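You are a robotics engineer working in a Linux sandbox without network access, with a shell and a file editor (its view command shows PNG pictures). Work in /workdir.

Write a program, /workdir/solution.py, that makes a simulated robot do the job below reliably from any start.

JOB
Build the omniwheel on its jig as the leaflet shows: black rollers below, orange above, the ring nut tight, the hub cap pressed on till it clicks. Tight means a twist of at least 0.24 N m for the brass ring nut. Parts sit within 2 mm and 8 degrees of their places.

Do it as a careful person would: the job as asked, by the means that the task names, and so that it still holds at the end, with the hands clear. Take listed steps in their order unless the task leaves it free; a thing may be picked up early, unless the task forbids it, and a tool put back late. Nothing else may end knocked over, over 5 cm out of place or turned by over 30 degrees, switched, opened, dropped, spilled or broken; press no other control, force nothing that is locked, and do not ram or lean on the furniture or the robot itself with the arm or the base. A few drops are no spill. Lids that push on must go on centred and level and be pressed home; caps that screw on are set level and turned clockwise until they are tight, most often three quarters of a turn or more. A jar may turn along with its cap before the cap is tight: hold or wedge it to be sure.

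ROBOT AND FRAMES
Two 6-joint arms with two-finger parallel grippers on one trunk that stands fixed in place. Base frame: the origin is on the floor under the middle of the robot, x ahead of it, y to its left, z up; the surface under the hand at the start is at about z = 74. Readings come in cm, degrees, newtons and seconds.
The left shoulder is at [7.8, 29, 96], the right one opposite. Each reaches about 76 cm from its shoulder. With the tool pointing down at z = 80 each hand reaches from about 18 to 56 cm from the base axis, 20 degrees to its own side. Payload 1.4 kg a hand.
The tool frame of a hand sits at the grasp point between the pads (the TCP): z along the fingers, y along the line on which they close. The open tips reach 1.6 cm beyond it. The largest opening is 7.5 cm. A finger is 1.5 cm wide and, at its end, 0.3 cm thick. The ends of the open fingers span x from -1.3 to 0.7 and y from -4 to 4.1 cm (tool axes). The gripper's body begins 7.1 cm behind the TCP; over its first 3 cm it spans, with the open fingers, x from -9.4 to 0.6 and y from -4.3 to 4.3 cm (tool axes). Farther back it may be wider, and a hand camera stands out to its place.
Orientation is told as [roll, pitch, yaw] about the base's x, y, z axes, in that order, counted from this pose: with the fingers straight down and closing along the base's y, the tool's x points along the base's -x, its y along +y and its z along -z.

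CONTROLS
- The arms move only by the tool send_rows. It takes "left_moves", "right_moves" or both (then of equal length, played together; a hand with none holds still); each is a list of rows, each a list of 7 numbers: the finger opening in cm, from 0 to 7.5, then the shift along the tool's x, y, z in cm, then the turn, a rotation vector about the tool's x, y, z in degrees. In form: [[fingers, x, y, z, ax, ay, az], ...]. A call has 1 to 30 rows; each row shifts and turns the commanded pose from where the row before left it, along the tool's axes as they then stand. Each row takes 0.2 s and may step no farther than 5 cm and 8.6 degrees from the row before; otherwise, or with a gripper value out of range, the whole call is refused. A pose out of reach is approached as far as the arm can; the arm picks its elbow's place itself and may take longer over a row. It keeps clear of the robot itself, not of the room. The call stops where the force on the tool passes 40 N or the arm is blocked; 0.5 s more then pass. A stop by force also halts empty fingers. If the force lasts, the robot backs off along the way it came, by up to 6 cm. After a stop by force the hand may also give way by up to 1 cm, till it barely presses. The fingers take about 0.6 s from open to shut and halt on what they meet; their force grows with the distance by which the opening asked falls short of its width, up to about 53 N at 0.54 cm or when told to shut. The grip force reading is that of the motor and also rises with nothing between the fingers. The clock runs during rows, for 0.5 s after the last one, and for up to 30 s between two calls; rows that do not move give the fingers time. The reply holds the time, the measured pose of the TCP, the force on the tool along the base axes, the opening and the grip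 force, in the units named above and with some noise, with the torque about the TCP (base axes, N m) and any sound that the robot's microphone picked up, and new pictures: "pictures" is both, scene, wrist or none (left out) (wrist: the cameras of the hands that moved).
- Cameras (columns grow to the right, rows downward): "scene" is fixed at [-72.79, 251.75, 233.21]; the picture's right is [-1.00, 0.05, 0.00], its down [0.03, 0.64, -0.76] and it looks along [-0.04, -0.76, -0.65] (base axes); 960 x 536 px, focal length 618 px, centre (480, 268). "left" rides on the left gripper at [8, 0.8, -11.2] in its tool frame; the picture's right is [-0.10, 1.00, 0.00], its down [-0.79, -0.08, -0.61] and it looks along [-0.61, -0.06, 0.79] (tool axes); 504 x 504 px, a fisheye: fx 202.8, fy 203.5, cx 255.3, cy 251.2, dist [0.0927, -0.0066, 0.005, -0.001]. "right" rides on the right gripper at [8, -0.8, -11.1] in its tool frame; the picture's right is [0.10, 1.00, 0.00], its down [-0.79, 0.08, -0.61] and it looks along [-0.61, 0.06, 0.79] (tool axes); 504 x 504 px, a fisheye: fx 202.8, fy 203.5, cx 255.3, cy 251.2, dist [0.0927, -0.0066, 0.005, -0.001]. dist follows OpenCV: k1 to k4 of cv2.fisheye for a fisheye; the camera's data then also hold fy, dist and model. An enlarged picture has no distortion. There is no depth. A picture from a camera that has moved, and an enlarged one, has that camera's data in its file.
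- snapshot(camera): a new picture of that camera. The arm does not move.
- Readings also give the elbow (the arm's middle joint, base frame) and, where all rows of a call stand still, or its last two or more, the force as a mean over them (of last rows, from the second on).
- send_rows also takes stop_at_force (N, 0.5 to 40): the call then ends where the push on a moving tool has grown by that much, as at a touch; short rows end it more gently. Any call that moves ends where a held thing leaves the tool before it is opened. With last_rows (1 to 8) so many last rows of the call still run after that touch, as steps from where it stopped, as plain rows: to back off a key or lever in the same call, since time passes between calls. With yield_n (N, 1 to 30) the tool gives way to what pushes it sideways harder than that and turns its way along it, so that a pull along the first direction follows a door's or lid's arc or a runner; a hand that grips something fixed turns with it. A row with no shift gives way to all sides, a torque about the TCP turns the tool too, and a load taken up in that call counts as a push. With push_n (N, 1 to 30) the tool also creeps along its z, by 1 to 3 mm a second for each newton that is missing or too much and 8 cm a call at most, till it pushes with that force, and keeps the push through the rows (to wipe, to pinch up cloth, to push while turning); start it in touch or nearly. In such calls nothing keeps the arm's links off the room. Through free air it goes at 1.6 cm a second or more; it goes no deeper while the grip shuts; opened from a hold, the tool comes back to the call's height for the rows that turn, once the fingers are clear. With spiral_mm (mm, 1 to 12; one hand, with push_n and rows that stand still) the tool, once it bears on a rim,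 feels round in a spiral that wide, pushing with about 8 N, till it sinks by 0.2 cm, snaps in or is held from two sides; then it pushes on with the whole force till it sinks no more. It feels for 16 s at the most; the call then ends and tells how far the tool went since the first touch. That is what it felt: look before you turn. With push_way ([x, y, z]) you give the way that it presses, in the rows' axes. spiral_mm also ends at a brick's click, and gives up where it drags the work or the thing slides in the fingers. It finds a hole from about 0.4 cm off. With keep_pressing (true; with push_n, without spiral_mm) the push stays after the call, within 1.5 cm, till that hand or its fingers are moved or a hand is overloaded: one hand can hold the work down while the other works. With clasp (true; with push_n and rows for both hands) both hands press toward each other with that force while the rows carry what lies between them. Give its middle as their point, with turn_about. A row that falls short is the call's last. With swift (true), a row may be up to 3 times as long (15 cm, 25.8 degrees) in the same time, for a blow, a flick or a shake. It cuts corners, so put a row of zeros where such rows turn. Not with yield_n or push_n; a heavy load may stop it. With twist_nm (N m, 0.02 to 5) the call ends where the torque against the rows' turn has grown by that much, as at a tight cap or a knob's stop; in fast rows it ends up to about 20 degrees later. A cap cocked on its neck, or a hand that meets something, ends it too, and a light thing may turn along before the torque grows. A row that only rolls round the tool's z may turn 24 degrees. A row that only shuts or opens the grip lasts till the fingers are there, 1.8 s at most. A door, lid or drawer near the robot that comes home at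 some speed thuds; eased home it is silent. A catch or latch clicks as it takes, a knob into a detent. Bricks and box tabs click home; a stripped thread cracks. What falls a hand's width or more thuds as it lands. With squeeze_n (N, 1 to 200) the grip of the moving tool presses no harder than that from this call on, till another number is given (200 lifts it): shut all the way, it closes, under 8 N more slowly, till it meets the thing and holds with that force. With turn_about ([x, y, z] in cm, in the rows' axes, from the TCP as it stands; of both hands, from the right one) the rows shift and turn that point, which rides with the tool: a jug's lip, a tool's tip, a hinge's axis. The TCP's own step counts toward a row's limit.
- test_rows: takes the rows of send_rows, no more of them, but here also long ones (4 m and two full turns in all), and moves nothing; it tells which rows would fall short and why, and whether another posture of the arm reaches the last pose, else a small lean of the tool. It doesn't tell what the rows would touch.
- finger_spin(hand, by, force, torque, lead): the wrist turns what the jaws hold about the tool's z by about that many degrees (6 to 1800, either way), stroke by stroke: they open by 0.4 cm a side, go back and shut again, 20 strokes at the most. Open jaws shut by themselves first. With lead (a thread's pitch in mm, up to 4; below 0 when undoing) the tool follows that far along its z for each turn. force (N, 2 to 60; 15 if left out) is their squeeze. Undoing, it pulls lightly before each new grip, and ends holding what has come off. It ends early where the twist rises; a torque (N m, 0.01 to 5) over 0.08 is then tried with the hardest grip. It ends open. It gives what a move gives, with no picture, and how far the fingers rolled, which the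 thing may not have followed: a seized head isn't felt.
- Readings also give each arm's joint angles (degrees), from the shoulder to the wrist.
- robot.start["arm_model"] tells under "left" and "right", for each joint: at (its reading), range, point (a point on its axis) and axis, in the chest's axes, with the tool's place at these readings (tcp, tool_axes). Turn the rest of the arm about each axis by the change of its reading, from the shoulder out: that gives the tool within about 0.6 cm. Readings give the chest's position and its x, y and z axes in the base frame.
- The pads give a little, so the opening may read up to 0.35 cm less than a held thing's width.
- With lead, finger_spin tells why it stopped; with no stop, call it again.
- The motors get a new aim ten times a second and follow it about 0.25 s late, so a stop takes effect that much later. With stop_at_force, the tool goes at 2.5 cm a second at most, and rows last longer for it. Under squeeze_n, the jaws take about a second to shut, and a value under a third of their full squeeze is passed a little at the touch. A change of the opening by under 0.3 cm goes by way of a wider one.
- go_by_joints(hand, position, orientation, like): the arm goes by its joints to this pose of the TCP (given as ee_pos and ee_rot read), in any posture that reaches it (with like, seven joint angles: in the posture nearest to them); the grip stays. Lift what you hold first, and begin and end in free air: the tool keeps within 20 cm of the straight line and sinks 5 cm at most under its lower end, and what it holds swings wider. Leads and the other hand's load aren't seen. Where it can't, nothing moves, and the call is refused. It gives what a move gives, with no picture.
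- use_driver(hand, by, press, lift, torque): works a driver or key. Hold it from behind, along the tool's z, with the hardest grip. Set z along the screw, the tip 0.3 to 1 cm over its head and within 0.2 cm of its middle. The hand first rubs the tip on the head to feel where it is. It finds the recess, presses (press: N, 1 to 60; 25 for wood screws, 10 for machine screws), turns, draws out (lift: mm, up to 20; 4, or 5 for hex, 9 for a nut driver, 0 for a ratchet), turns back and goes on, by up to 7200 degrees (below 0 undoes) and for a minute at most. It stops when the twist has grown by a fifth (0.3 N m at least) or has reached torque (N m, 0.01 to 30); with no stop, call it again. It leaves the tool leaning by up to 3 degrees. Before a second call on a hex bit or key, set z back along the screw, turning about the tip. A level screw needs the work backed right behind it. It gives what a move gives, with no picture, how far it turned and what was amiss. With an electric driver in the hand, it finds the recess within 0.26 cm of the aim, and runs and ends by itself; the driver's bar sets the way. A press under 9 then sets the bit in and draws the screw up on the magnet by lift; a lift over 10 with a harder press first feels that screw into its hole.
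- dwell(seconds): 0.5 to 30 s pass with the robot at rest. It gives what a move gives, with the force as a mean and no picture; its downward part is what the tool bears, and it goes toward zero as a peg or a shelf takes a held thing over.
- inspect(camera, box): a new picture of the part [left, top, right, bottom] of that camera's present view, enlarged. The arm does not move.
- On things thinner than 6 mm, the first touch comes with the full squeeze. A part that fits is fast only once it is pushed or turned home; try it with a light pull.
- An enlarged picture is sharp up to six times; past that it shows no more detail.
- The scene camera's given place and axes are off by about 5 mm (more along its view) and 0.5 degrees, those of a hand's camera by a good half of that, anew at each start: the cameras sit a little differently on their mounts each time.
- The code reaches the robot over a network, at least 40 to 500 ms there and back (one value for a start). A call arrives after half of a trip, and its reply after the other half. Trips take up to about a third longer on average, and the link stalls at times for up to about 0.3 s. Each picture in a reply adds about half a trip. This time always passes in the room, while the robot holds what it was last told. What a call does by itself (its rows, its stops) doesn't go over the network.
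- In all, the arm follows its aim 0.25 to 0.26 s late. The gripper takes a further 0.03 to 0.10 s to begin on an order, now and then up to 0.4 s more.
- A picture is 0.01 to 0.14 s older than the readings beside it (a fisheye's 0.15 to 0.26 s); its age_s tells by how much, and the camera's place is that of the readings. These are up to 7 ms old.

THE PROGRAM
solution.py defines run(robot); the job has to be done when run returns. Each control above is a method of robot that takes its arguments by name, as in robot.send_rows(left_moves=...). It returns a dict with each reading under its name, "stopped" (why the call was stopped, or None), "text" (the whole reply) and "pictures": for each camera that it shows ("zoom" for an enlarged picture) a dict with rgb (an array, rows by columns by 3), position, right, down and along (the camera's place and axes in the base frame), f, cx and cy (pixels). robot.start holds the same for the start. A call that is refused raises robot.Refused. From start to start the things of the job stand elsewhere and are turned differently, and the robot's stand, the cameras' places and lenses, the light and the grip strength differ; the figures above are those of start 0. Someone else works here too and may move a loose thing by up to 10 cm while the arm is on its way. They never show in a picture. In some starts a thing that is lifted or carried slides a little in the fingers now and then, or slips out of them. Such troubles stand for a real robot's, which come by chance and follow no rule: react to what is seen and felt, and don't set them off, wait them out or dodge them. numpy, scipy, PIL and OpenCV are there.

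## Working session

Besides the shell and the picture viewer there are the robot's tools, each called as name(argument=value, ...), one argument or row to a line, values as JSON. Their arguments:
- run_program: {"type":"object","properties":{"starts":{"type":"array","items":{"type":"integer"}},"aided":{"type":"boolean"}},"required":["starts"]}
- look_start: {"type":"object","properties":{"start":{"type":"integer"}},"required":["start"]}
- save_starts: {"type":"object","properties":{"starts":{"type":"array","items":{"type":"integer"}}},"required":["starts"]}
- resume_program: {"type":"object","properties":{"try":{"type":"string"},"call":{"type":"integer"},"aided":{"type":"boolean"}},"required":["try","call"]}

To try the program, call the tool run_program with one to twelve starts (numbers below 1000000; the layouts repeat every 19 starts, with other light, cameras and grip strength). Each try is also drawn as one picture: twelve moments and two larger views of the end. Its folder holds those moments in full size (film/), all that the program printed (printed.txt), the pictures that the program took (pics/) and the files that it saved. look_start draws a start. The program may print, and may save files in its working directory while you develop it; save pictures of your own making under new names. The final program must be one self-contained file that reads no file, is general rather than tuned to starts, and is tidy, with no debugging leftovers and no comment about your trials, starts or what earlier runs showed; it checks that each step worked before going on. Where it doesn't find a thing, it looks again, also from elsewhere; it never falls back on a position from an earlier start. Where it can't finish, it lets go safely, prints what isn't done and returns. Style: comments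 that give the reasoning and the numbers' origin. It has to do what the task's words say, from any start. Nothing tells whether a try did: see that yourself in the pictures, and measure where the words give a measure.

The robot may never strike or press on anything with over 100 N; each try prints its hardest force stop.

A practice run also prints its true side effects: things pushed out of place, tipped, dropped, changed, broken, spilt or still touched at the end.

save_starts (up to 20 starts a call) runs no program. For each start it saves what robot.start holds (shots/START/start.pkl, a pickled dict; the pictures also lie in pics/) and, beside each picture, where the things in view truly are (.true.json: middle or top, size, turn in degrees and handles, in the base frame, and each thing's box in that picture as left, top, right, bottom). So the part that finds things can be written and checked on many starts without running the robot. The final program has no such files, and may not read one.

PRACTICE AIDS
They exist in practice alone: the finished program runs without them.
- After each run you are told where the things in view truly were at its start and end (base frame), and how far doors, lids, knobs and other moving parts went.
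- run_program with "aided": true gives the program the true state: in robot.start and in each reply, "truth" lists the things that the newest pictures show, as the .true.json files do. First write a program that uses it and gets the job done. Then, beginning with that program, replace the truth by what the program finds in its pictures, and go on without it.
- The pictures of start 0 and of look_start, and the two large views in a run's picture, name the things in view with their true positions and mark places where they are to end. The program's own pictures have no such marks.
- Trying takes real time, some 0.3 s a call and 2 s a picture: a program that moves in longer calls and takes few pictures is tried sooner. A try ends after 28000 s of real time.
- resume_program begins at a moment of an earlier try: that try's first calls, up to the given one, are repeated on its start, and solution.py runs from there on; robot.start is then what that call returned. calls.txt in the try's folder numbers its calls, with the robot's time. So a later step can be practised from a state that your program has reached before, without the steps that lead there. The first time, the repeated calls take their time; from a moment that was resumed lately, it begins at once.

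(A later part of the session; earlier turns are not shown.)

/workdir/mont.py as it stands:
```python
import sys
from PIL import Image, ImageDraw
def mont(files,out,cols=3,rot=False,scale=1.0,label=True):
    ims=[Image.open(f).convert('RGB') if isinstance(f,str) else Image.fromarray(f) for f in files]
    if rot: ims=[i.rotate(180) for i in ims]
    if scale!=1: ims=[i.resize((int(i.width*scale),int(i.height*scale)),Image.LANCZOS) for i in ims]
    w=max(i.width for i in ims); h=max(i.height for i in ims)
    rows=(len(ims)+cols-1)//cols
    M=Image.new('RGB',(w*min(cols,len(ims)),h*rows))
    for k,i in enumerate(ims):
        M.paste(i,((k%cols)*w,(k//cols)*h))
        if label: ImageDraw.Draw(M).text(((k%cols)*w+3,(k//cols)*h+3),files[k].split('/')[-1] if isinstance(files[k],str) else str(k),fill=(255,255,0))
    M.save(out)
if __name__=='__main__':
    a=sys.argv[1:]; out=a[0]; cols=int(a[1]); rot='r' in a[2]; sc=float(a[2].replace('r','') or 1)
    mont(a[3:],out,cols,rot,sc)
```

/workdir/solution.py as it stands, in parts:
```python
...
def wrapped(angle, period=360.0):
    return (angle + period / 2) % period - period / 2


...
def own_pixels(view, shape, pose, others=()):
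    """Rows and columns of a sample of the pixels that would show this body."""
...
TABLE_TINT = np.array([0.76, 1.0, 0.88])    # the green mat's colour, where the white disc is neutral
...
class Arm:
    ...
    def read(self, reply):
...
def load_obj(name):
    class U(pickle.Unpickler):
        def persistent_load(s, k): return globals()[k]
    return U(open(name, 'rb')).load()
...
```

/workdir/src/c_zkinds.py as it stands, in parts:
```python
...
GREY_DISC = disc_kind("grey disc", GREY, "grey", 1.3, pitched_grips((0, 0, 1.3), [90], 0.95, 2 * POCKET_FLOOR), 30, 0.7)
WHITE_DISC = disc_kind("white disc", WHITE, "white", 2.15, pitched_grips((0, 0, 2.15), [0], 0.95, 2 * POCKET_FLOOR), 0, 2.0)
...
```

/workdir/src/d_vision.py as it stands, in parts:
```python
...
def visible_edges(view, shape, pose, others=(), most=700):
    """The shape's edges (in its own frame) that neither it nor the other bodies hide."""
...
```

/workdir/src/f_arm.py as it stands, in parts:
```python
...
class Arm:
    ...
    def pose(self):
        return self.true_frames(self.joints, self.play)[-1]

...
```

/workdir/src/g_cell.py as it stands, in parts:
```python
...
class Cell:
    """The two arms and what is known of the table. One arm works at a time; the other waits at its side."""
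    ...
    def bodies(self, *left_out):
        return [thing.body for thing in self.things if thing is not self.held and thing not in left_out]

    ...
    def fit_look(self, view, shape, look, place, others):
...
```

View /workdir/m.jpg

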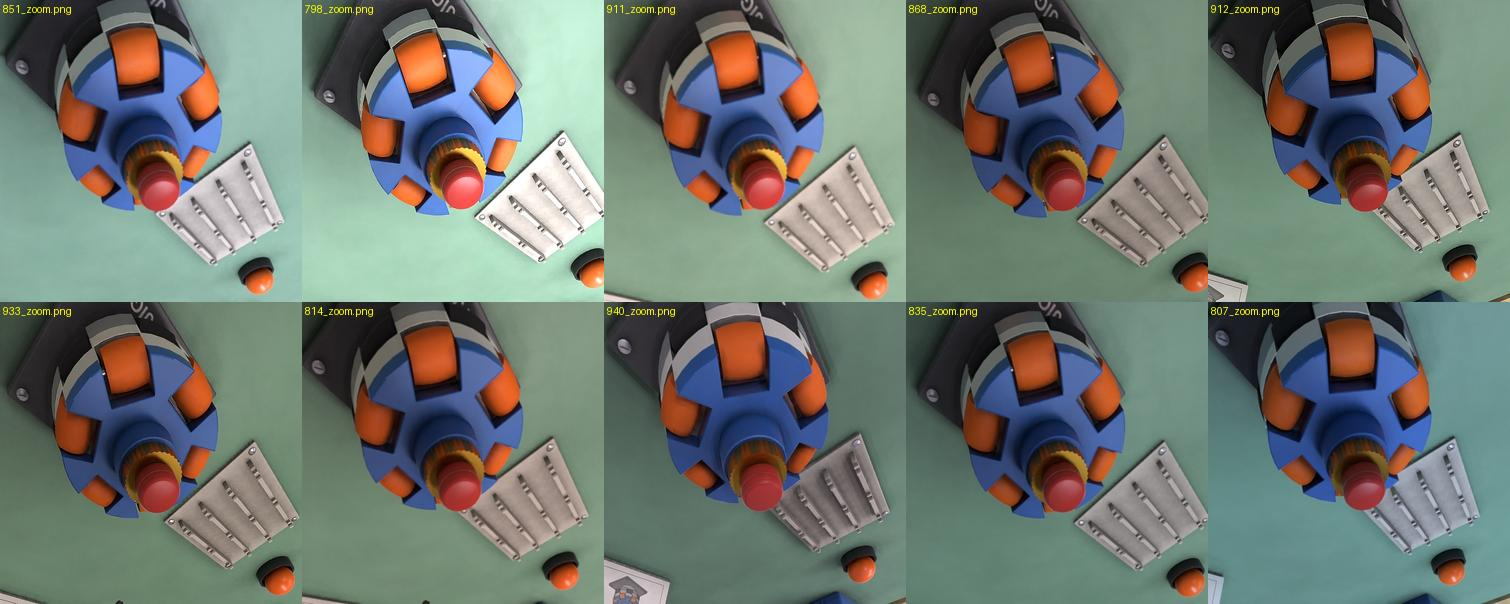

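```bash
cd /workdir && for d in runs/03[6-9]_start*; do echo "$(basename $d) $(grep 'PLAN hub cap' $d/notes.txt | tail -1 | sed 's/.*\] \(left\|right\)/\1/; s/seat.*//') | $(grep -E 'HEIGHT' $d/notes.txt | tail -1 | sed 's/.*HEIGHT//') | $(grep -E 'push (8|12|15|18) ' $d/notes.txt | tail -1 | sed 's/.*push//; s/T .*lag//; s/  */ /g')"; done | cut -c1-190
```

```text
036_start14  |  0.1 | 
037_start0 right w 2.4 open 3.9 drop 0.4 p39/r2 p42/r0  |  0.41 |  12 F [3.9 6.2 8.4] [ 4.6 4.79 7.49 12.9 -12.12 0.46] z 85.73 gap 2.28
037_start11 left w 2.4 open 3.9 drop 0.4 p48/r-0 p48/r0  |  0.31 |  12 F [ 0. -0.8 0.2] [0. 0. 0. 0. 0. 0.] z 86.04 gap 2.31
037_start13 right w 2.4 open 3.9 drop 0.4 p34/r1 p35/r0  |  0.47 |  12 F [-0.5 0.7 8.7] [ 4.06 4.08 6.43 10.79 -10.68 0.24] z 85.92 gap 2.28
037_start14 right w 2.4 open 3.9 drop 0.4 p35/r-0 p35/r0  |  0.46 |  12 F [ 3.9 3.9 11.2] [ 3.91 3.67 5.94 9.63 -10.3 0.3 ] z 86.05 gap 2.28
037_start18 right w 2.4 open 3.9 drop 0.4 p19/r1 p20/r0  |  0.39 |  12 F [ 3.9 3.9 11.7] [ 2.99 2.3 4.28 6.1 -8.27 0.07] z 85.99 gap 2.28
037_start42 right w 2.4 open 3.9 drop 0.4 p25/r1 p28/r0  |  0.64 |  15 F [-2.1 -2.4 10.3] [ 4.6 3.76 5.54 9.52 -11.95 0.19] z 85.93 gap 2.26
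037_start46 right w 2.4 open 3.9 drop 0.4 p27/r-0 p28/r0  |  0.42 |  12 F [1.1 2.3 9.1] [ 3.15 3.04 5.03 7.77 -8.99 0.28] z 86.1 gap 2.28
037_start7 right w 2.4 open 3.9 drop 0.4 p35/r1 p35/r0  |  0.41 |  12 F [-2.6 -1.2 9.2] [ 4.11 3.48 5.66 8.95 -10.51 0.31] z 85.94 gap 2.3
038_start100 right w 2.4 open 3.9 drop 0.15 p42/r-0 p42/r0  |  0.2 |  8 F [-4.3 -2. 6.5] [ 3.08 2.68 4.96 7.29 -8.39 0.03] z 85.77 gap 2.28
038_start101 right w 2.4 open 3.9 drop 0.15 p9/r1 p10/r0  |  0.11 |  12 F [ 2. 2. 11.4] [ 2.15 1.34 3.82 4.34 -6.31 -0.08] z 85.97 gap 2.31
038_start102 right w 2.4 open 3.9 drop 0.15 p35/r0 p35/r0  |  0.35 |  12 F [ 1.7 2.1 11. ] [ 4.5 3.65 5.95 9.47 -11.67 -0.14] z 85.78 gap 2.25
038_start103 right w 2.4 open 3.9 drop 0.15 p42/r0 p42/r0  |  0.28 |  12 F [-0.9 -0.8 11.4] [ 4.89 4.5 7.1 11.38 -12.91 0.14] z 85.73 gap 2.27
038_start104 right w 2.4 open 3.9 drop 0.15 p34/r1 p35/r0  |  0.26 |  12 F [-2.6 -2.4 9.6] [ 4.12 3.99 6.65 10.85 -10.8 0.14] z 85.78 gap 2.31
038_start105 right w 2.4 open 3.9 drop 0.15 p34/r1 p35/r0  |  0.11 |  12 F [ 3.9 4.9 11.4] [ 4.04 4.02 6.81 10.82 -10.95 0.22] z 85.91 gap 2.28
038_start106 left w 2.4 open 3.9 drop 0.15 p48/r-0 p48/r0  |  0.15 |  12 F [-0.9 -0.1 10.7] [ 6.29 -2.88 6.08 -7.27 -15.51 0.31] z 85.7 gap 2.27
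038_start107 right w 2.4 open 3.9 drop 0.15 p40/r-0 p42/r0  |  0.22 |  12 F [ 2.8 0.7 12.5] [ 5.08 3.62 7.09 9.26 -13.08 -0.03] z 85.86 gap 2.26
038_start108 right w 2.4 open 3.9 drop 0.15 p34/r1 p35/r0  |  0.29 |  12 F [ 2.1 2.2 10.1] [ 3.92 4.07 6.67 10.86 -10.66 0.38] z 85.87 gap 2.27
038_start109 right w 2.4 open 3.9 drop 0.15 p36/r0 p35/r0  |  0.22 |  12 F [ 4.3 2.9 12. ] [ 4.01 3.78 6.51 10.07 -10.55 0.3 ] z 86.01 gap 2.3
039_start110 right w 2.4 open 3.9 drop 0.15 p27/r1 p28/r0  |  0.33 |  15 F [ 1.4 1.3 13. ] [ 4.62 4.05 6.54 10.39 -12.23 0.04] z 85.84 gap 2.28
039_start111 right w 2.4 open 3.9 drop 0.15 p19/r0 p20/r0  |  0.38 |  12 F [2.2 1.5 9.5] [ 2.87 2.02 4.27 5.93 -8.04 0.01] z 86.15 gap 2.25
039_start112 right w 2.4 open 3.9 drop 0.15 p28/r1 p28/r0  |  0.28 |  12 F [ 4.4 1.8 10.5] [ 3.99 3.24 4.97 8.3 -10.75 0.07] z 85.76 gap 2.27
039_start113 right w 2.4 open 3.9 drop 0.15 p19/r1 p20/r0  |  0.13 |  12 F [ 2.4 1.7 12.1] [ 3.08 2.33 4.57 6.33 -8.46 0.05] z 86.05 gap 2.26
039_start114 right w 2.4 open 3.9 drop 0.15 p34/r-0 p35/r0  |  0.33 |  12 F [ 2.6 2.9 10.6] [ 4.03 4.33 6.89 11.66 -11.2 0.29] z 85.66 gap 2.25
039_start115 right w 2.4 open 3.9 drop 0.15 p33/r1 p35/r0  |  0.11 |  12 F [-3.2 -1.3 10.6] [ 4.83 2.95 4.99 7.05 -11.99 0.09] z 85.94 gap 2.27
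039_start116 right w 2.4 open 3.9 drop 0.15 p48/r-0 p48/r0  |  0.14 |  12 F [ 1.4 -0.8 -1.1] [0. 0. 0. 0. 0. 0.] z 86.19 gap 2.27
039_start117 right w 2.4 open 3.9 drop 0.15 p42/r0 p42/r0  |  0.24 |  12 F [-0.2 1.2 13.3] [ 4.82 4.98 7.86 12.58 -12.89 0.49] z 85.54 gap 2.27
039_start118 right w 2.4 open 3.9 drop 0.15 p19/r0 p20/r0  |  0.41 |  12 F [-3.9 -1.7 7.8] [ 2.89 2.23 4.32 6.54 -8.13 0.08] z 85.74 gap 2.28
039_start127 right w 2.4 open 3.9 drop 0.15 p35/r1 p35/r0  |  0.09 |  12 F [-2.8 -2.1 10.3] [ 4.14 4.06 6.83 11.07 -10.93 0.11] z 86.0 gap 2.28
```

```bash
cd /workdir && grep -E "grey disc|survey" runs/039_start110/notes.txt | cut -c1-170 | head -20; echo; grep -E "measure orange|survey" runs/039_start117/notes.txt | cut -c1-170; echo;  awk -F'[][ ]' '$2>=652 && $2<=700' runs/039_start115/notes.txt | grep -v -E "work True|glide|held|LINE" | cut -c1-170; echo; awk -F'[][ ]' '$2>=362 && $2<=400' runs/039_start112/notes.txt | grep -v -E "work True|glide|held|LINE" | cut -c1-170
```

```text
[65 75]  measure grey disc left [65.  35.5 74. ] [65.16 35.5  74.14] tilt 0.28 sup 0.64 col 0.38
[78 92]  measure grey disc left [47.   8.5 74. ] [47.28  5.54 74.  ] tilt 3.44 sup 0.12 col 0.67
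[86 105]  measure grey disc right [ 46.  -16.5  74. ] [ 46.93 -15.95  74.34] tilt 1.1 sup 0.1 col 0.86
[90 111]  measure grey disc left [47. 21. 74.] [46.32 20.5  74.13] tilt 5.92 sup 0.08 col 0.31
[94 118]  measure grey disc right [ 48.5 -10.5  74. ] [ 50.01 -12.03  74.41] tilt 9.49 sup 0.09 col 0.67
[102 132]  measure grey disc left [65. 35. 74.] [65.01 35.3  74.06] tilt 0.15 sup 0.66 col 0.39
[110 147]  measure grey disc left [46.5  6.  74. ] [47.11  5.6  73.93] tilt 1.15 sup 0.12 col 0.76
[114 155]  measure grey disc right [ 45. -10.  74.] [ 46.24 -10.82  74.38] tilt 3.7 sup 0.1 col 0.8
[114 155] !survey lacks grey disc
[174 232]  measure grey disc left [65. 35. 74.] [64.89 35.33 74.02] tilt 0.12 sup 0.67 col 0.34
[176 235]  measure grey disc left [47.   8.5 74. ] [46.39  6.44 73.35] tilt 9.3 sup 0.21 col 0.0
[180 242]  measure grey disc right [ 46.  -16.5  74. ] [ 45.18 -16.05  73.84] tilt 5.14 sup 0.1 col 0.72
[181 242]  measure grey disc right [ 46.5 -10.5  74. ] [ 45.34 -10.63  73.64] tilt 4.32 sup 0.08 col 0.73
[185 249]  measure grey disc left [47. 27. 74.] [45.91 27.67 74.03] tilt 2.47 sup 0.07 col 0.18
[191 257]  measure grey disc left [64.5 35.  74. ] [64.83 35.45 74.1 ] tilt 0.16 sup 0.67 col 0.72
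[191 257] !survey lacks
[193 259]  refine grey disc left True sup 0.65 moved [ 0.05 -0.08  0.05  0.08 -0.21  0.08] at [64.88 35.38 74.15]
[193 259] PLAN grey disc [64.88 35.38 74.15] NONE 0.1s
[193 259] PLAN grey disc [64.88 35.38 74.15] left w 5.71 open 7.21 drop 0.0 p42/r-0 p42/r0 seat 3 [-14.6  -16.67   0.  ] 0.1s
[195 262]  refine grey disc left True sup 0.59 moved [-0.32 -0.02 -0.29  0.01  0.35  0.01] at [64.56 35.35 73.86]

[51 56]  measure orange roller right [40.  -3.5 74. ] [39.63 -3.42 75.05] tilt 0.23 sup 0.69 col 0.97
[53 59]  measure orange roller right [66.5 -4.  74. ] [66.58 -3.94 74.88] tilt 0.09 sup 0.76 col 0.98
[55 62]  measure orange roller right [ 37.  -16.5  74. ] [ 36.85 -16.38  74.99] tilt 0.04 sup 0.77 col 0.98
[67 77]  measure orange roller left [57.5  3.5 74. ] [57.66  3.56 74.98] tilt 0.07 sup 0.7 col 0.97
[69 82]  measure orange roller left [35.5  7.  74. ] [35.58  6.86 74.99] tilt 0.01 sup 0.77 col 0.97
[71 85]  measure orange roller left [67.   9.5 74. ] [65.44 11.78 75.39] tilt 52.04 sup 0.78 col 0.0
[80 98]  measure orange roller left [47.5 43.5 74. ] [48.71 42.33 74.99] tilt 0.04 sup 0.22 col 0.89
[86 111]  measure orange roller right [75. -5. 76.] [73.65 -7.55 77.18] tilt 49.66 sup 0.4 col 0.41
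[88 113]  measure orange roller right [ 75.5 -10.5  76. ] [80.59 -6.39 75.45] tilt 51.94 sup 0.47 col 0.05
[92 121]  measure orange roller left [49. 51. 74.] [49.61 49.98 75.05] tilt 0.88 sup 0.04 col 0.0
[98 129]  measure orange roller left [66.   9.5 74.8] [66.98 11.33 75.03] tilt 0.02 sup 0.64 col 0.0
[102 138]  measure orange roller right [ 76.  -10.5  76. ] [83.56 -9.55 75.  ] tilt 0.15 sup 0.21 col 0.02
[104 140]  measure orange roller right [75.5 -5.  76. ] [75.17 -5.68 77.44] tilt 15.63 sup 0.27 col 0.42
[104 140] !survey lacks orange roller
[590 956]  measure orange roller left [67.   9.5 74. ] [66.94  9.59 75.07] tilt 0.15 sup 0.59 col 0.98
[590 956] !survey lacks
[602 979]  measure orange roller left [66.97  9.59 73.99] [68.72  8.88 75.01] tilt 0.04 sup 0.56 col 0.98
[610 997]  measure orange roller left [67.99  9.01 73.92] [70.4   8.34 75.11] tilt 0.56 sup 0.57 col 0.98
[612 1002]  measure orange roller left [70.4   8.34 74.11] [70.37  8.36 74.97] tilt 0.47 sup 0.5 col 0.96

[652 1139]    fingers 3.8 -> 3.76 0.0
[657 1146]   sits orange roller 5 0.64 0.64 [ 0.    0.02  0.05 -0.05  0.13 -0.22]
[657 1146]   sits orange roller 1 0.64 0.65 [ 0.05  0.01  0.03  0.05 -0.26  0.61]
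[657 1146]   sits orange roller 4 0.57 0.58 [-0.05 -0.03  0.05 -0.1  -0.04  0.55]
[657 1146]   sits orange roller 2 0.71 0.72 [ 0.05  0.01  0.03  0.02 -0.63  0.02]
[657 1146]   sits orange roller 0 0.54 0.57 [ 0.06 -0.04  0.01  0.05  1.88 -2.02]
[657 1146]   sits orange roller 3 0.61 0.62 [-0.08  0.02  0.05  0.03  0.   -0.11]
[657 1146] INSTALLED orange roller
[659 1152]  refine blue disc right True sup 0.73 moved [-0.2   0.13  0.01 -0.06  0.02  0.06] at [ 59.13 -19.    74.05]
[659 1152] PLAN blue disc [ 59.13 -19.    74.05] right w 3.5 open 5.0 drop 0.0 p28/r-0 p28/r0 seat 0 [0.   0.   6.63] 0.1s
[661 1154]  refine blue disc right True sup 0.68 moved [-0.01  0.04  0.06 -0.07  0.04  0.02] at [ 59.13 -18.96  74.1 ]
[665 1163]    fingers 0 -> 3.37 16.1
[666 1165] !SLIPPED [ 53.32 -10.32  86.52] 1.5
[667 1167]    fingers 4.9 -> 4.92 0.0
[674 1174]  measure blue disc right [ 56.5 -15.   74. ] [ 56.87 -14.8   74.09] tilt 0.13 sup 0.73 col 1.0
[676 1176]  refine blue disc right True sup 0.72 moved [-0.09 -0.19 -0.01 -0.04 -0.04 -0.13] at [ 56.78 -14.99  74.08]
[676 1176] PLAN blue disc [ 56.78 -14.99  74.08] right w 3.5 open 5.0 drop 0.0 p20/r-0 p20/r0 seat 0 [0.   0.   6.63] 0.2s
[678 1178]  refine blue disc right True sup 0.67 moved [-0.04 -0.    0.03 -0.09  0.02 -0.03] at [ 56.75 -14.99  74.1 ]
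[684 1190]    fingers 0 -> 3.41 16.7

[362 601] !doubt black roller 5 0.09 0.49 [-0.02  0.18  0.82  0.03 12.94  9.59]
[362 601] NOT SEATED black roller
[364 606]  refine black roller left True sup 0.71 moved [ 0.15  0.17 -0.02 -0.34 -0.46  3.38] at [51.84 -1.78 78.96]
[364 606] PLAN black roller [51.84 -1.78 78.96] right w 2.0 open 3.5 drop 0.26 p27/r15 p33/r36 seat 5 [ 3.32 -2.23  4.17] 2.0s
[368 618]  refine black roller right True sup 0.63 moved [ 0.14  0.14  0.16 -0.24  0.11  0.61] at [51.98 -1.64 79.13]
[377 633] !nopick
[379 637]  refine black roller right True sup 0.67 moved [-0.17 -0.04 -0.13 -0.47 -1.01  0.17] at [51.81 -1.68 79.  ]
[379 637] PLAN black roller [51.81 -1.68 79.  ] right w 2.0 open 3.5 drop 0.26 p32/r14 p37/r36 seat 5 [ 3.32 -2.23  4.17] 0.9s
[381 640]  refine black roller right True sup 0.64 moved [ 0.01 -0.04  0.02 -0.04  0.3   0.03] at [51.82 -1.72 79.02]
[387 652]    fingers 0 -> 1.84 16.7
[399 672]   lowered True 0.28 wiggles 0
[400 672]   HEIGHT 0.32
```

```bash
cd /workdir && awk -F'[][ ]' '$2>=590 && $2<=640' runs/039_start117/notes.txt | grep -v -E "work True|held|LINE" | cut -c1-150; python mont.py m.jpg 4 0.75 runs/039_start110/o065_measure.jpg runs/039_start110/o191_measure.jpg runs/039_start117/o071_measure.jpg runs/039_start117/o590_measure.jpg runs/039_start117/o59[1-9]*.jpg runs/039_start117/o602*measure.jpg runs/039_start117/o610*measure.jpg
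```

```text
[590 956]  measure orange roller left [67.   9.5 74. ] [66.94  9.59 75.07] tilt 0.15 sup 0.59 col 0.98
[590 956] !survey lacks
[592 959]  refine orange roller left True sup 0.6 moved [-0.   -0.02  0.01 -0.02  0.01  0.11] at [66.94  9.57 75.08]
[592 959] PLAN orange roller [66.94  9.57 75.08] NONE 1.1s
[592 959] PLAN orange roller [66.94  9.57 75.08] left w 1.94 open 3.44 drop 0.0 p-0/r-30 p-0/r0 seat 1 [-11.66  -9.44   1.  ] 2.6s
[594 964]  refine orange roller left True sup 0.74 moved [ 0.03  0.02 -0.09 -0.08  0.02  0.21] at [66.97  9.59 74.99]
[595 966]     glide [ 0.15  0.2  -1.27] err [ 0.05 -0.12  0.25] rot 0.2 F [-2.7  0.9 -0.4] Tz 0.02
[596 967]     glide [-0.05  0.12 -0.25] err [ 0.01 -0.04  0.  ] rot 0.05 F [-1.   0.3 -0.3] Tz 0.0
[597 970]     glide [-0.01  0.04 -1.7 ] err [-0.03 -0.01  0.13] rot 0.13 F [ 5.1 -1.5 -1.2] Tz 0.03
[598 973]    fingers 0 -> 0.0 0.1
[599 974]    fingers 3.44 -> 3.43 0.0
[599 974] !nopick
[602 979]  measure orange roller left [66.97  9.59 73.99] [68.72  8.88 75.01] tilt 0.04 sup 0.56 col 0.98
[602 979]  refine orange roller left True sup 0.62 moved [ 1.74 -0.71  0.02  0.28 -0.1  -0.32] at [68.72  8.88 75.01]
[602 979] PLAN orange roller [68.72  8.88 75.01] NONE 0.5s
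[602 979] REACH orange roller [68.72  8.88 75.01] axis 88.18 ('left', np.float64(56.999999999999986), 0.8)
[604 985]  refine orange roller left True sup 0.72 moved [-0.03 -0.06 -0.09 -0.27  0.1  -0.38] at [68.69  8.82 74.92]
[605 987]     glide [ 0.16  0.12 -0.54] err [-0.05 -0.09 -0.11] rot 0.37 F [ 0.9 -0.4  0. ] Tz -0.01
[606 989]     push 2 F [ 5.9 -1.1 -0.9] T [-0.07  0.09  0.02] yaw 161.25 lag [ 1.04 -0.59  2.37 -1.36 -3.83 -0.24] z 76.82 gap 0.0
[606 989]     glide [ 0.05  0.09 -0.29] err [-0.02 -0.01 -0.02] rot 0.22 F [ 5.9 -1.1 -0.9] Tz 0.02
[607 991]     push 2 F [-1.9  0.3  0.6] T [-0.02 -0.02  0.02] yaw 161.44 lag [ 0.12 -0.17  0.69 -0.46 -0.76 -0.18] z 75.24 gap 0.0
[607 991]     glide [-1.38  0.38  0.02] err [-1.06  0.19 -1.6 ] rot 3.21 F [-1.9  0.3  0.6] Tz 0.02
[608 993]     glide [0.  0.  1.5] err [-0.08  0.01  0.  ] rot 0.2 F [ 0.4 -0.4  0.7] Tz 0.0
[610 997]  measure orange roller left [67.99  9.01 73.92] [70.4   8.34 75.11] tilt 0.56 sup 0.57 col 0.98
[610 997]  refine orange roller left True sup 0.61 moved [ 2.41 -0.67  0.19 -0.3   0.12 -1.47] at [70.4   8.34 75.11]
[610 997] PLAN orange roller [70.4   8.34 75.11] NONE 1.6s
[610 997] PLAN orange roller [70.4   8.34 75.11] left w 3.2 open 4.7 drop 0.0 p48/r-1 p-6/r-0 seat 3 [-11.66  -9.44   1.  ] 4.4s
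[612 1002]  measure orange roller left [70.4   8.34 74.11] [70.37  8.36 74.97] tilt 0.47 sup 0.5 col 0.96
[612 1002]  refine orange roller left True sup 0.58 moved [-0.02  0.02 -0.14  0.96 -0.36  3.52] at [70.37  8.36 74.97]
[613 1005]     glide [-0.12  0.29 -1.79] err [ 0.01 -0.03 -0.16] rot 0.21 F [ 8.2 -3.1 -1.5] Tz 0.0
[614 1006]     glide [-0.01  0.03  0.16] err [-0.11  0.03 -0.27] rot 0.43 F [-3.7  0.6  0.6] Tz -0.01
[615 1007]     glide [ 0.11 -0.03  0.27] err [-0.13  0.06 -0.29] rot 0.24 F [ 3.7 -2.  -0.6] Tz 0.03
[616 1008]     glide [ 0.13 -0.06  0.29] err [0.04 0.   0.1 ] rot 0.13 F [ 2.4 -0.2 -0.6] Tz -0.03
[617 1011]     glide [-0.04 -0.   -1.8 ] err [ 0.16 -0.02  0.25] rot 0.13 F [ 7.2 -2.3 -1.8] Tz 0.01
[618 1012]     glide [-0.16  0.02 -0.25] err [-0.06  0.08 -0.27] rot 0.2 F [ 2.1 -0.4  0. ] Tz 0.0
[619 1014]     glide [ 0.06 -0.08  0.27] err [-0.05 -0.01 -0.22] rot 0.07 F [ 1.7 -0.2  0.5] Tz 0.0
[620 1015]     glide [0.05 0.01 0.22] err [ 0.09 -0.08  0.18] rot 0.21 F [ 2.3 -0.4  0.5] Tz 0.02
[621 1016]     glide [-0.09  0.08 -0.18] err [ 0.02 -0.06  0.06] rot 0.16 F [ 1.6 -0.6 -0.9] Tz 0.01
[622 1018]    fingers 0 -> 3.02 17.2
[624 1027]     glide [-0.2  -0.01 -1.59] err [-0.04  0.06  0.05] rot 0.23 F [-0.2  0.3 -0.4] Tz 0.01
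[625 1029]    fingers 3.8 -> 3.77 0.1
[626 1030]     glide [ 0.09 -0.11  1.29] err [-0.04  0.04  0.03] rot 0.02 F [-2.2  2.4  0. ] Tz 0.01
[628 1032]  refine orange roller left True sup 0.62 moved [-0.34  0.15  0.23 -1.02  1.17  0.53] at [35.66  0.15 75.23]
[628 1032] PLAN orange roller [35.66  0.15 75.23] left w 3.2 open 4.7 drop 0.81 p-6/r-2 p12/r0 seat 5 [3.99 0.32 6.32] 0.9s
[630 1035]  refine orange roller left True sup 0.59 moved [ 0.01  0.12 -0.11  0.15 -0.44  0.47] at [35.67  0.27 75.11]
[631 1037]     glide [-0.    0.37 -1.33] err [-0.02 -0.03  0.1 ] rot 0.25 F [-1.8  0.7  0.5] Tz -0.01
[632 1039]     glide [ 0.02  0.03 -1.8 ] err [-0.05  0.    0.03] rot 0.3 F [-4.9  6.2 -0.1] Tz -0.03
[633 1041]    fingers 0 -> 3.04 16.4
[636 1049]     glide [-0.08  0.12 -0.89] err [-0.11 -0.09 -0.21] rot 0.29 F [ 4.2 -1.8  0.9] Tz 0.01
[637 1050]     glide [0.11 0.09 0.21] err [-0.02 -0.01  0.02] rot 0.15 F [-3.9  1.6 -0.6] Tz 0.0
[639 1053]     glide [ 0.08 -0.01  0.  ] err [-0.1  -0.11 -0.07] rot 0.38 F [-8.8  4.1 -0.3] Tz -0.03
[640 1054]     glide [0.1  0.11 0.07] err [-0.15 -0.05 -0.34] rot 0.29 F [-1.   0.7 -0.2] Tz 0.02
```

View /workdir/m.jpg

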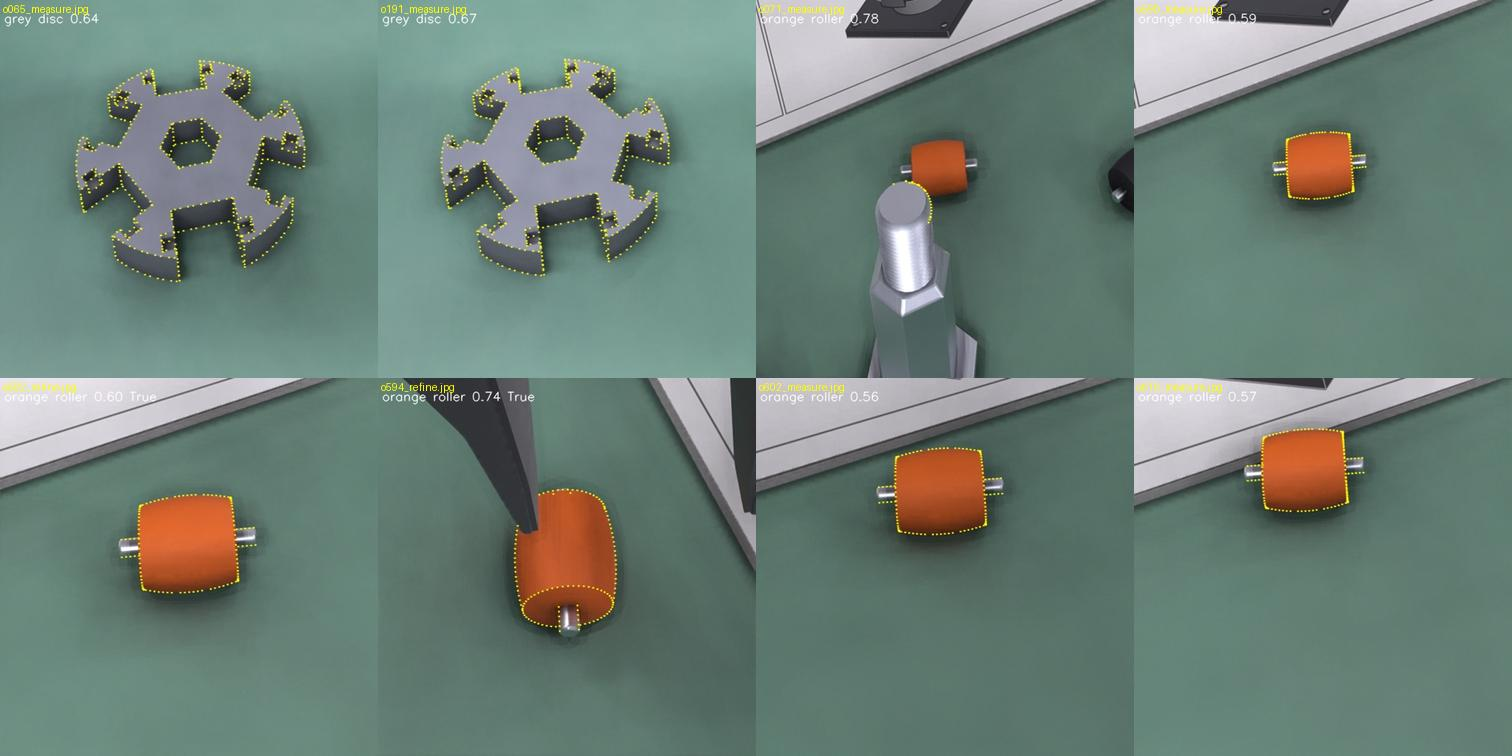

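```bash
cd /workdir && cat lib.py | head -30; cat > t40.py <<'EOF'
import glob, solution as S, numpy as np, cv2
from solution import *
for f in sorted(glob.glob('runs/03[7-9]_start*/m*.pkl')):
    import re
    n=int(re.findall(r'm(\d+)',f)[-1]); 
    txt=open(f.rsplit('/',1)[0]+'/notes.txt').read()
    m=re.search(r'\[%d \d+\]  measure (grey|white) disc.*sup ([\d.]+) col ([\d.]+)'%n,txt)
    if not m or float(m.group(2))<0.42: continue
    mat, view, kind, _, place, others, b = load_obj(f)
    hue, sat, val = cv2.split(cv2.cvtColor(np.float32(view.smooth / mat * TABLE_TINT), cv2.COLOR_RGB2HSV))
    hue = wrapped(hue - 150) + 150
    green = (np.abs(hue - 150) < 22) & (sat > 0.15) & (val > 0.4)
    light = (cv2.blur(val * green, (71, 71)) + 0.01) / (cv2.blur(np.float32(green), (71, 71)) + 0.01)
    px=own_pixels(view,kind.shape,b.pose,others)
    print(f[5:],kind.name[:5],m.group(2),m.group(3),'mat',mat.round(),'v',np.percentile((val/light)[px],[25,50,75]),'s',np.percentile(sat[px],[25,50,75]),'g %.2f %.2f'%(green.mean(),np.median(sat[green])))
EOF
python t40.py
```

```text
import glob, glob as _g, pickle, time, sys, os, json, re
for _f in sorted(_g.glob('/workdir/src/[a-y]_*.py'))+['/workdir/dev_head.py']: exec(compile(open(_f).read(),_f,'exec'))
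from mont import mont
np.set_printoptions(precision=2,suppress=True,linewidth=220)
class R0: start=pickle.load(open('/workdir/shots/0/start.pkl','rb'))
def truth(layout):
    out={}
    for f in _g.glob('/workdir/shots/%d/pics/*.true.json'%layout):
        j=json.load(open(f)); j=j if isinstance(j,list) else next(v for v in j.values() if isinstance(v,list))
        for t in j:
            if 'centre' in t: out[(t['name'],tuple(np.round(t['centre'],1)))]=t.get('yaw',0)
    for f in _g.glob('/workdir/runs/007_start%d/out.pkl'%(layout+19)):
        for c in pickle.load(open(f,'rb')):
            for t in c['truth']: out[(t['name'],tuple(np.round(t['centre'],1)))]=t.get('yaw',0)
    res=[]
    for (n,c),y in out.items():
        if not any(n==m and norm(np.array(c)-d)<.5 for m,d,_ in res): res.append((n,np.array(c),y))
    return res
037_start0/m061.pkl white 0.62 0.74 mat [ 92. 128. 122.] v [1.11 1.67 1.84] s [0.02 0.03 0.03] g 0.58 0.24
037_start0/m063.pkl grey  0.65 0.78 mat [ 92. 128. 122.] v [0.8  1.13 1.45] s [0.08 0.09 0.11] g 0.79 0.24
037_start11/m060.pkl white 0.6 0.77 mat [ 84. 103.  89.] v [1.19 1.47 1.64] s [0.01 0.01 0.02] g 0.69 0.23
037_start11/m061.pkl grey  0.67 0.84 mat [ 84. 103.  89.] v [0.66 1.24 1.68] s [0.08 0.08 0.09] g 0.80 0.24
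037_start13/m059.pkl white 0.61 0.93 mat [ 90. 113.  98.] v [1.5  1.74 2.01] s [0.01 0.01 0.02] g 0.64 0.23
037_start13/m061.pkl grey  0.64 0.94 mat [ 90. 113.  98.] v [1.06 1.45 1.77] s [0.08 0.08 0.09] g 0.79 0.23
037_start14/m063.pkl white 0.6 0.77 mat [ 97. 124. 108.] v [1.19 1.4  1.54] s [0.01 0.02 0.02] g 0.65 0.24
037_start14/m065.pkl grey  0.6 0.79 mat [ 97. 124. 108.] v [0.95 1.39 1.58] s [0.07 0.08 0.08] g 0.80 0.23
037_start18/m066.pkl white 0.63 0.68 mat [ 95. 117.  99.] v [1.03 1.59 1.84] s [0.01 0.01 0.03] g 0.60 0.24
037_start18/m068.pkl grey  0.66 0.96 mat [ 95. 117.  99.] v [0.88 1.18 1.6 ] s [0.08 0.08 0.1 ] g 0.80 0.24
037_start42/m066.pkl white 0.66 0.83 mat [114. 142. 125.] v [1.26 1.43 1.67] s [0.01 0.01 0.02] g 0.74 0.23
037_start42/m067.pkl grey  0.67 0.81 mat [114. 142. 125.] v [0.67 1.27 1.63] s [0.08 0.08 0.09] g 0.85 0.23
037_start42/m133.pkl grey  0.64 0.9 mat [113. 141. 123.] v [0.73 1.09 1.36] s [0.08 0.08 0.09] g 0.82 0.24
037_start46/m066.pkl grey  0.64 0.96 mat [ 93. 120. 107.] v [0.91 1.33 1.74] s [0.08 0.08 0.1 ] g 0.80 0.23
037_start46/m080.pkl white 0.66 0.76 mat [ 93. 120. 107.] v [1.18 1.58 1.74] s [0.01 0.02 0.02] g 0.67 0.23
037_start46/m129.pkl grey  0.58 0.76 mat [ 90. 116. 104.] v [0.64 1.4  1.63] s [0.08 0.09 0.11] g 0.46 0.23
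037_start7/m060.pkl white 0.63 0.87 mat [ 84. 109.  94.] v [1.42 1.6  1.83] s [0.02 0.02 0.02] g 0.70 0.23
037_start7/m061.pkl grey  0.7 0.86 mat [ 84. 109.  94.] v [0.72 1.17 1.57] s [0.08 0.08 0.1 ] g 0.82 0.24
037_start7/m196.pkl grey  0.64 0.88 mat [106. 137. 120.] v [0.76 0.82 0.91] s [0.07 0.07 0.07] g 0.41 0.21
038_start100/m066.pkl white 0.63 0.84 mat [ 87. 112.  98.] v [1.35 1.79 1.84] s [0.   0.01 0.01] g 0.57 0.25
038_start100/m067.pkl grey  0.56 0.94 mat [ 87. 112.  98.] v [0.98 1.42 1.76] s [0.08 0.08 0.09] g 0.68 0.25
038_start101/m068.pkl white 0.64 0.75 mat [ 87. 110.  94.] v [1.11 1.62 1.99] s [0.01 0.02 0.03] g 0.66 0.24
038_start101/m070.pkl grey  0.65 0.9 mat [ 87. 110.  94.] v [0.81 1.27 1.59] s [0.08 0.08 0.09] g 0.78 0.23
038_start102/m065.pkl white 0.65 0.71 mat [73. 96. 85.] v [1.06 1.63 1.81] s [0.02 0.03 0.03] g 0.59 0.24
038_start102/m067.pkl grey  0.65 0.91 mat [73. 96. 85.] v [0.81 1.16 1.46] s [0.08 0.08 0.1 ] g 0.79 0.24
038_start102/m131.pkl grey  0.59 0.63 mat [ 93. 118. 105.] v [0.58 0.86 1.12] s [0.07 0.07 0.08] g 0.79 0.21
038_start103/m067.pkl grey  0.68 0.8 mat [117. 147. 121.] v [0.81 1.31 1.58] s [0.07 0.08 0.08] g 0.78 0.23
038_start103/m083.pkl white 0.66 0.68 mat [117. 147. 121.] v [1.04 1.38 1.54] s [0.01 0.02 0.03] g 0.67 0.23
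038_start104/m058.pkl white 0.64 0.83 mat [74. 96. 85.] v [1.3  1.77 1.99] s [0.01 0.02 0.02] g 0.47 0.24
038_start104/m060.pkl grey  0.65 0.96 mat [74. 96. 85.] v [0.93 1.21 1.52] s [0.08 0.08 0.09] g 0.75 0.23
038_start105/m061.pkl white 0.63 0.81 mat [ 90. 113.  96.] v [1.22 1.41 1.76] s [0.01 0.01 0.02] g 0.68 0.22
038_start105/m063.pkl grey  0.6 0.65 mat [ 90. 113.  96.] v [0.85 1.36 1.55] s [0.07 0.07 0.08] g 0.76 0.23
038_start106/m061.pkl white 0.6 0.78 mat [ 89. 115. 104.] v [1.2  1.44 1.63] s [0.01 0.01 0.02] g 0.69 0.23
038_start106/m062.pkl grey  0.66 0.88 mat [ 89. 115. 104.] v [0.72 1.25 1.73] s [0.08 0.08 0.11] g 0.80 0.24
038_start107/m066.pkl white 0.66 0.74 mat [ 92. 116. 100.] v [1.13 1.68 1.87] s [0.01 0.01 0.02] g 0.64 0.24
038_start107/m068.pkl grey  0.62 0.93 mat [ 92. 116. 100.] v [0.86 1.19 1.62] s [0.08 0.09 0.1 ] g 0.80 0.24
038_start108/m063.pkl grey  0.67 0.93 mat [ 86. 104.  84.] v [1.   1.38 1.67] s [0.08 0.08 0.08] g 0.79 0.22
038_start108/m080.pkl white 0.63 0.89 mat [ 86. 104.  84.] v [1.42 1.63 1.84] s [0.02 0.02 0.02] g 0.63 0.22
038_start108/m116.pkl grey  0.66 0.93 mat [ 91. 109.  88.] v [0.85 1.31 1.49] s [0.09 0.09 0.09] g 0.80 0.23
038_start109/m061.pkl white 0.65 0.78 mat [74. 94. 81.] v [1.2  1.45 1.58] s [0.01 0.02 0.02] g 0.65 0.24
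038_start109/m063.pkl grey  0.63 0.86 mat [74. 94. 81.] v [0.9  1.42 1.68] s [0.07 0.08 0.09] g 0.80 0.23
039_start110/m063.pkl white 0.64 0.66 mat [ 90. 120. 111.] v [1.03 1.56 1.71] s [0.02 0.02 0.03] g 0.69 0.24
039_start110/m065.pkl grey  0.64 0.38 mat [ 90. 120. 111.] v [0.95 1.33 1.66] s [0.06 0.07 0.09] g 0.80 0.23
039_start110/m102.pkl grey  0.66 0.39 mat [100. 132. 125.] v [0.89 1.28 1.62] s [0.06 0.06 0.08] g 0.80 0.24
039_start110/m174.pkl grey  0.67 0.34 mat [ 94. 126. 117.] v [0.9  1.34 1.68] s [0.06 0.06 0.08] g 0.79 0.23
039_start110/m191.pkl grey  0.67 0.72 mat [102. 136. 126.] v [0.87 1.29 1.68] s [0.07 0.07 0.09] g 0.80 0.23
039_start111/m065.pkl grey  0.64 0.77 mat [109. 141. 124.] v [0.99 1.39 1.58] s [0.07 0.07 0.08] g 0.79 0.22
039_start111/m079.pkl white 0.67 0.71 mat [109. 141. 124.] v [1.09 1.45 1.59] s [0.01 0.02 0.03] g 0.67 0.23
039_start112/m062.pkl white 0.65 0.68 mat [116. 129. 104.] v [0.99 1.58 1.63] s [0.03 0.05 0.06] g 0.58 0.24
039_start112/m064.pkl grey  0.64 0.94 mat [116. 129. 104.] v [0.84 1.18 1.49] s [0.08 0.09 0.09] g 0.80 0.24
039_start113/m067.pkl white 0.64 0.66 mat [104. 131. 121.] v [1.03 1.56 1.65] s [0.   0.01 0.02] g 0.64 0.24
039_start113/m069.pkl grey  0.65 0.93 mat [104. 131. 121.] v [0.9  1.18 1.53] s [0.08 0.09 0.1 ] g 0.80 0.24
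039_start114/m068.pkl grey  0.69 0.91 mat [111. 132. 109.] v [0.76 1.15 1.47] s [0.08 0.09 0.1 ] g 0.79 0.23
039_start114/m091.pkl white 0.65 0.89 mat [111. 132. 109.] v [1.42 1.62 1.91] s [0.02 0.02 0.02] g 0.64 0.22
039_start115/m048.pkl white 0.67 0.72 mat [ 86. 107.  90.] v [1.12 1.49 1.67] s [0.01 0.01 0.02] g 0.66 0.24
039_start115/m072.pkl grey  0.66 0.92 mat [ 86. 107.  90.] v [0.78 1.35 1.83] s [0.08 0.08 0.09] g 0.80 0.24
039_start116/m061.pkl white 0.61 0.89 mat [ 85. 107.  95.] v [1.36 1.59 1.82] s [0.01 0.02 0.02] g 0.72 0.23
039_start116/m062.pkl grey  0.66 0.83 mat [ 85. 107.  95.] v [0.65 1.22 1.66] s [0.08 0.09 0.11] g 0.85 0.24
039_start117/m062.pkl white 0.64 0.84 mat [ 86. 112. 103.] v [1.34 1.76 1.88] s [0.   0.   0.01] g 0.56 0.25
039_start117/m064.pkl grey  0.62 0.98 mat [ 86. 112. 103.] v [1.22 1.46 1.87] s [0.1  0.1  0.11] g 0.80 0.25
039_start118/m068.pkl white 0.64 0.78 mat [ 91. 117. 105.] v [1.21 1.37 1.64] s [0.01 0.01 0.02] g 0.72 0.24
039_start118/m069.pkl grey  0.65 0.78 mat [ 91. 117. 105.] v [0.69 1.26 1.58] s [0.08 0.08 0.1 ] g 0.85 0.25
039_start127/m059.pkl white 0.61 0.88 mat [ 90. 117. 108.] v [1.31 1.53 1.73] s [0.02 0.02 0.03] g 0.64 0.22
039_start127/m061.pkl grey  0.65 0.89 mat [ 90. 117. 108.] v [0.99 1.38 1.65] s [0.08 0.08 0.08] g 0.79 0.22
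```

```bash
cd /workdir && cat > t41.py <<'EOF'
from lib import *
import lib
lib.note=lambda *a:None
c=Cell.__new__(Cell)
for f in sorted(glob.glob('runs/03[8-9]_start*/m*.pkl')):
    n=int(re.findall(r'm(\d+)',f)[-1]); 
    txt=open(f.rsplit('/',1)[0]+'/notes.txt').read()
    m=re.search(r'\[%d \d+\]  measure (grey|white) disc.*sup ([\d.]+) col ([\d.]+)'%n,txt)
    if not m or float(m.group(2))<0.42: continue
    mat, view, kind, _, place, others, b = load_obj(f)
    other=GREY_DISC if kind is WHITE_DISC else WHITE_DISC
    r=c.fit_look(view,other.shape,other.looks[0],place,others)
    print(f[5:],kind.name[:5],m.group(2),'rival %.2f z %.2f'%(r.support,r.pose[2,3]),end=' | ')
EOF
python t41.py; cat > t42.py <<'EOF'
from lib import *
out={}
for f in sorted(glob.glob('runs/039_start*/h*.pkl')):
    c,view,_=load_obj(f)
    if c.held:
        e=visible_edges(view,c.held.kind.shape,c.held.pose,c.bodies())
        out.setdefault((c.held.kind.name,c.grip.width),[]).append(len(e))
print()
for k,v in out.items(): print(k,np.percentile(v,[0,2,5,10,50]))
EOF
python t42.py
```

```text
038_start100/m066.pkl white 0.63 rival 0.57 z 74.95 | 038_start100/m067.pkl grey  0.56 rival 0.41 z 73.29 | 038_start101/m068.pkl white 0.64 rival 0.60 z 75.15 | 038_start101/m070.pkl grey  0.65 rival 0.39 z 73.58 | 038_start102/m065.pkl white 0.65 rival 0.61 z 74.96 | 038_start102/m067.pkl grey  0.65 rival 0.38 z 73.60 | 038_start102/m131.pkl grey  0.59 rival 0.17 z 73.82 | 038_start103/m067.pkl grey  0.68 rival 0.49 z 73.34 | 038_start103/m083.pkl white 0.66 rival 0.57 z 75.04 | 038_start104/m058.pkl white 0.64 rival 0.57 z 75.03 | 038_start104/m060.pkl grey  0.65 rival 0.47 z 73.25 | 038_start105/m061.pkl white 0.63 rival 0.56 z 75.19 | 038_start105/m063.pkl grey  0.6 rival 0.46 z 73.42 | 038_start106/m061.pkl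 white 0.6 rival 0.56 z 75.01 | 038_start106/m062.pkl grey  0.66 rival 0.48 z 73.24 | 038_start107/m066.pkl white 0.66 rival 0.63 z 75.11 | 038_start107/m068.pkl grey  0.62 rival 0.41 z 73.65 | 038_start108/m063.pkl grey  0.67 rival 0.47 z 73.23 | 038_start108/m080.pkl white 0.63 rival 0.58 z 75.04 | 038_start108/m116.pkl grey  0.66 rival 0.48 z 73.31 | 038_start109/m061.pkl white 0.65 rival 0.58 z 75.05 | 038_start109/m063.pkl grey  0.63 rival 0.46 z 73.25 | 039_start110/m063.pkl white 0.64 rival 0.57 z 75.08 | 039_start110/m065.pkl grey  0.64 rival 0.45 z 73.33 | 039_start110/m102.pkl grey  0.66 rival 0.46 z 73.24 | 039_start110/m174.pkl grey  0.67 rival 0.46 z 73.18 | 039_start110/m191.pkl grey  0.67 rival 0.46 z 73.29 | 039_start111/m065.pkl grey  0.64 rival 0.47 z 73.28 | 039_start111/m079.pkl white 0.67 rival 0.60 z 74.98 | 039_start112/m062.pkl white 0.65 rival 0.60 z 75.03 | 039_start112/m064.pkl grey  0.64 rival 0.46 z 73.29 | 039_start113/m067.pkl white 0.64 rival 0.59 z 74.93 | 039_start113/m069.pkl grey  0.65 rival 0.46 z 73.23 | 039_start114/m068.pkl grey  0.69 rival 0.51 z 73.20 | 039_start114/m091.pkl white 0.65 rival 0.61 z 75.02 | 039_start115/m048.pkl white 0.67 rival 0.58 z 75.01 | 039_start115/m072.pkl grey  0.66 rival 0.49 z 73.26 | 039_start116/m061.pkl white 0.61 rival 0.56 z 75.05 | 039_start116/m062.pkl grey  0.66 rival 0.50 z 73.34 | 039_start117/m062.pkl white 0.64 rival 0.58 z 74.96 | 039_start117/m064.pkl grey  0.62 rival 0.47 z 73.37 | 039_start118/m068.pkl white 0.64 rival 0.58 z 75.14 | 039_start118/m069.pkl grey  0.65 rival 0.39 z 73.65 | 039_start127/m059.pkl white 0.61 rival 0.55 z 75.02 | 039_start127/m061.pkl grey  0.65 rival 0.38 z 73.60 | 
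('hub', 2.2) [363.  366.  369.5 372.  405. ]
('grey disc', 5.71) [251.   255.96 261.2  265.2  300.5 ]
('black roller', 2.0) [ 49.    54.26  62.    79.3  113.5 ]
('white disc', 5.71) [221.   222.16 225.7  232.6  269.5 ]
('orange roller', 2.0) [ 61.    84.92  96.8  100.   118.  ]
('orange roller', 3.2) [36.   45.36 48.9  51.   85.5 ]
('blue disc', 3.5) [308.   310.48 313.1  317.5  351.  ]
('ring nut', 3.36) [201.   201.58 202.9  204.   217.5 ]
('hub cap', 2.4) [119.  119.  119.  119.2 123. ]
('black roller', 3.2) [ 0.   0.   0.   0.5 40.5]
```

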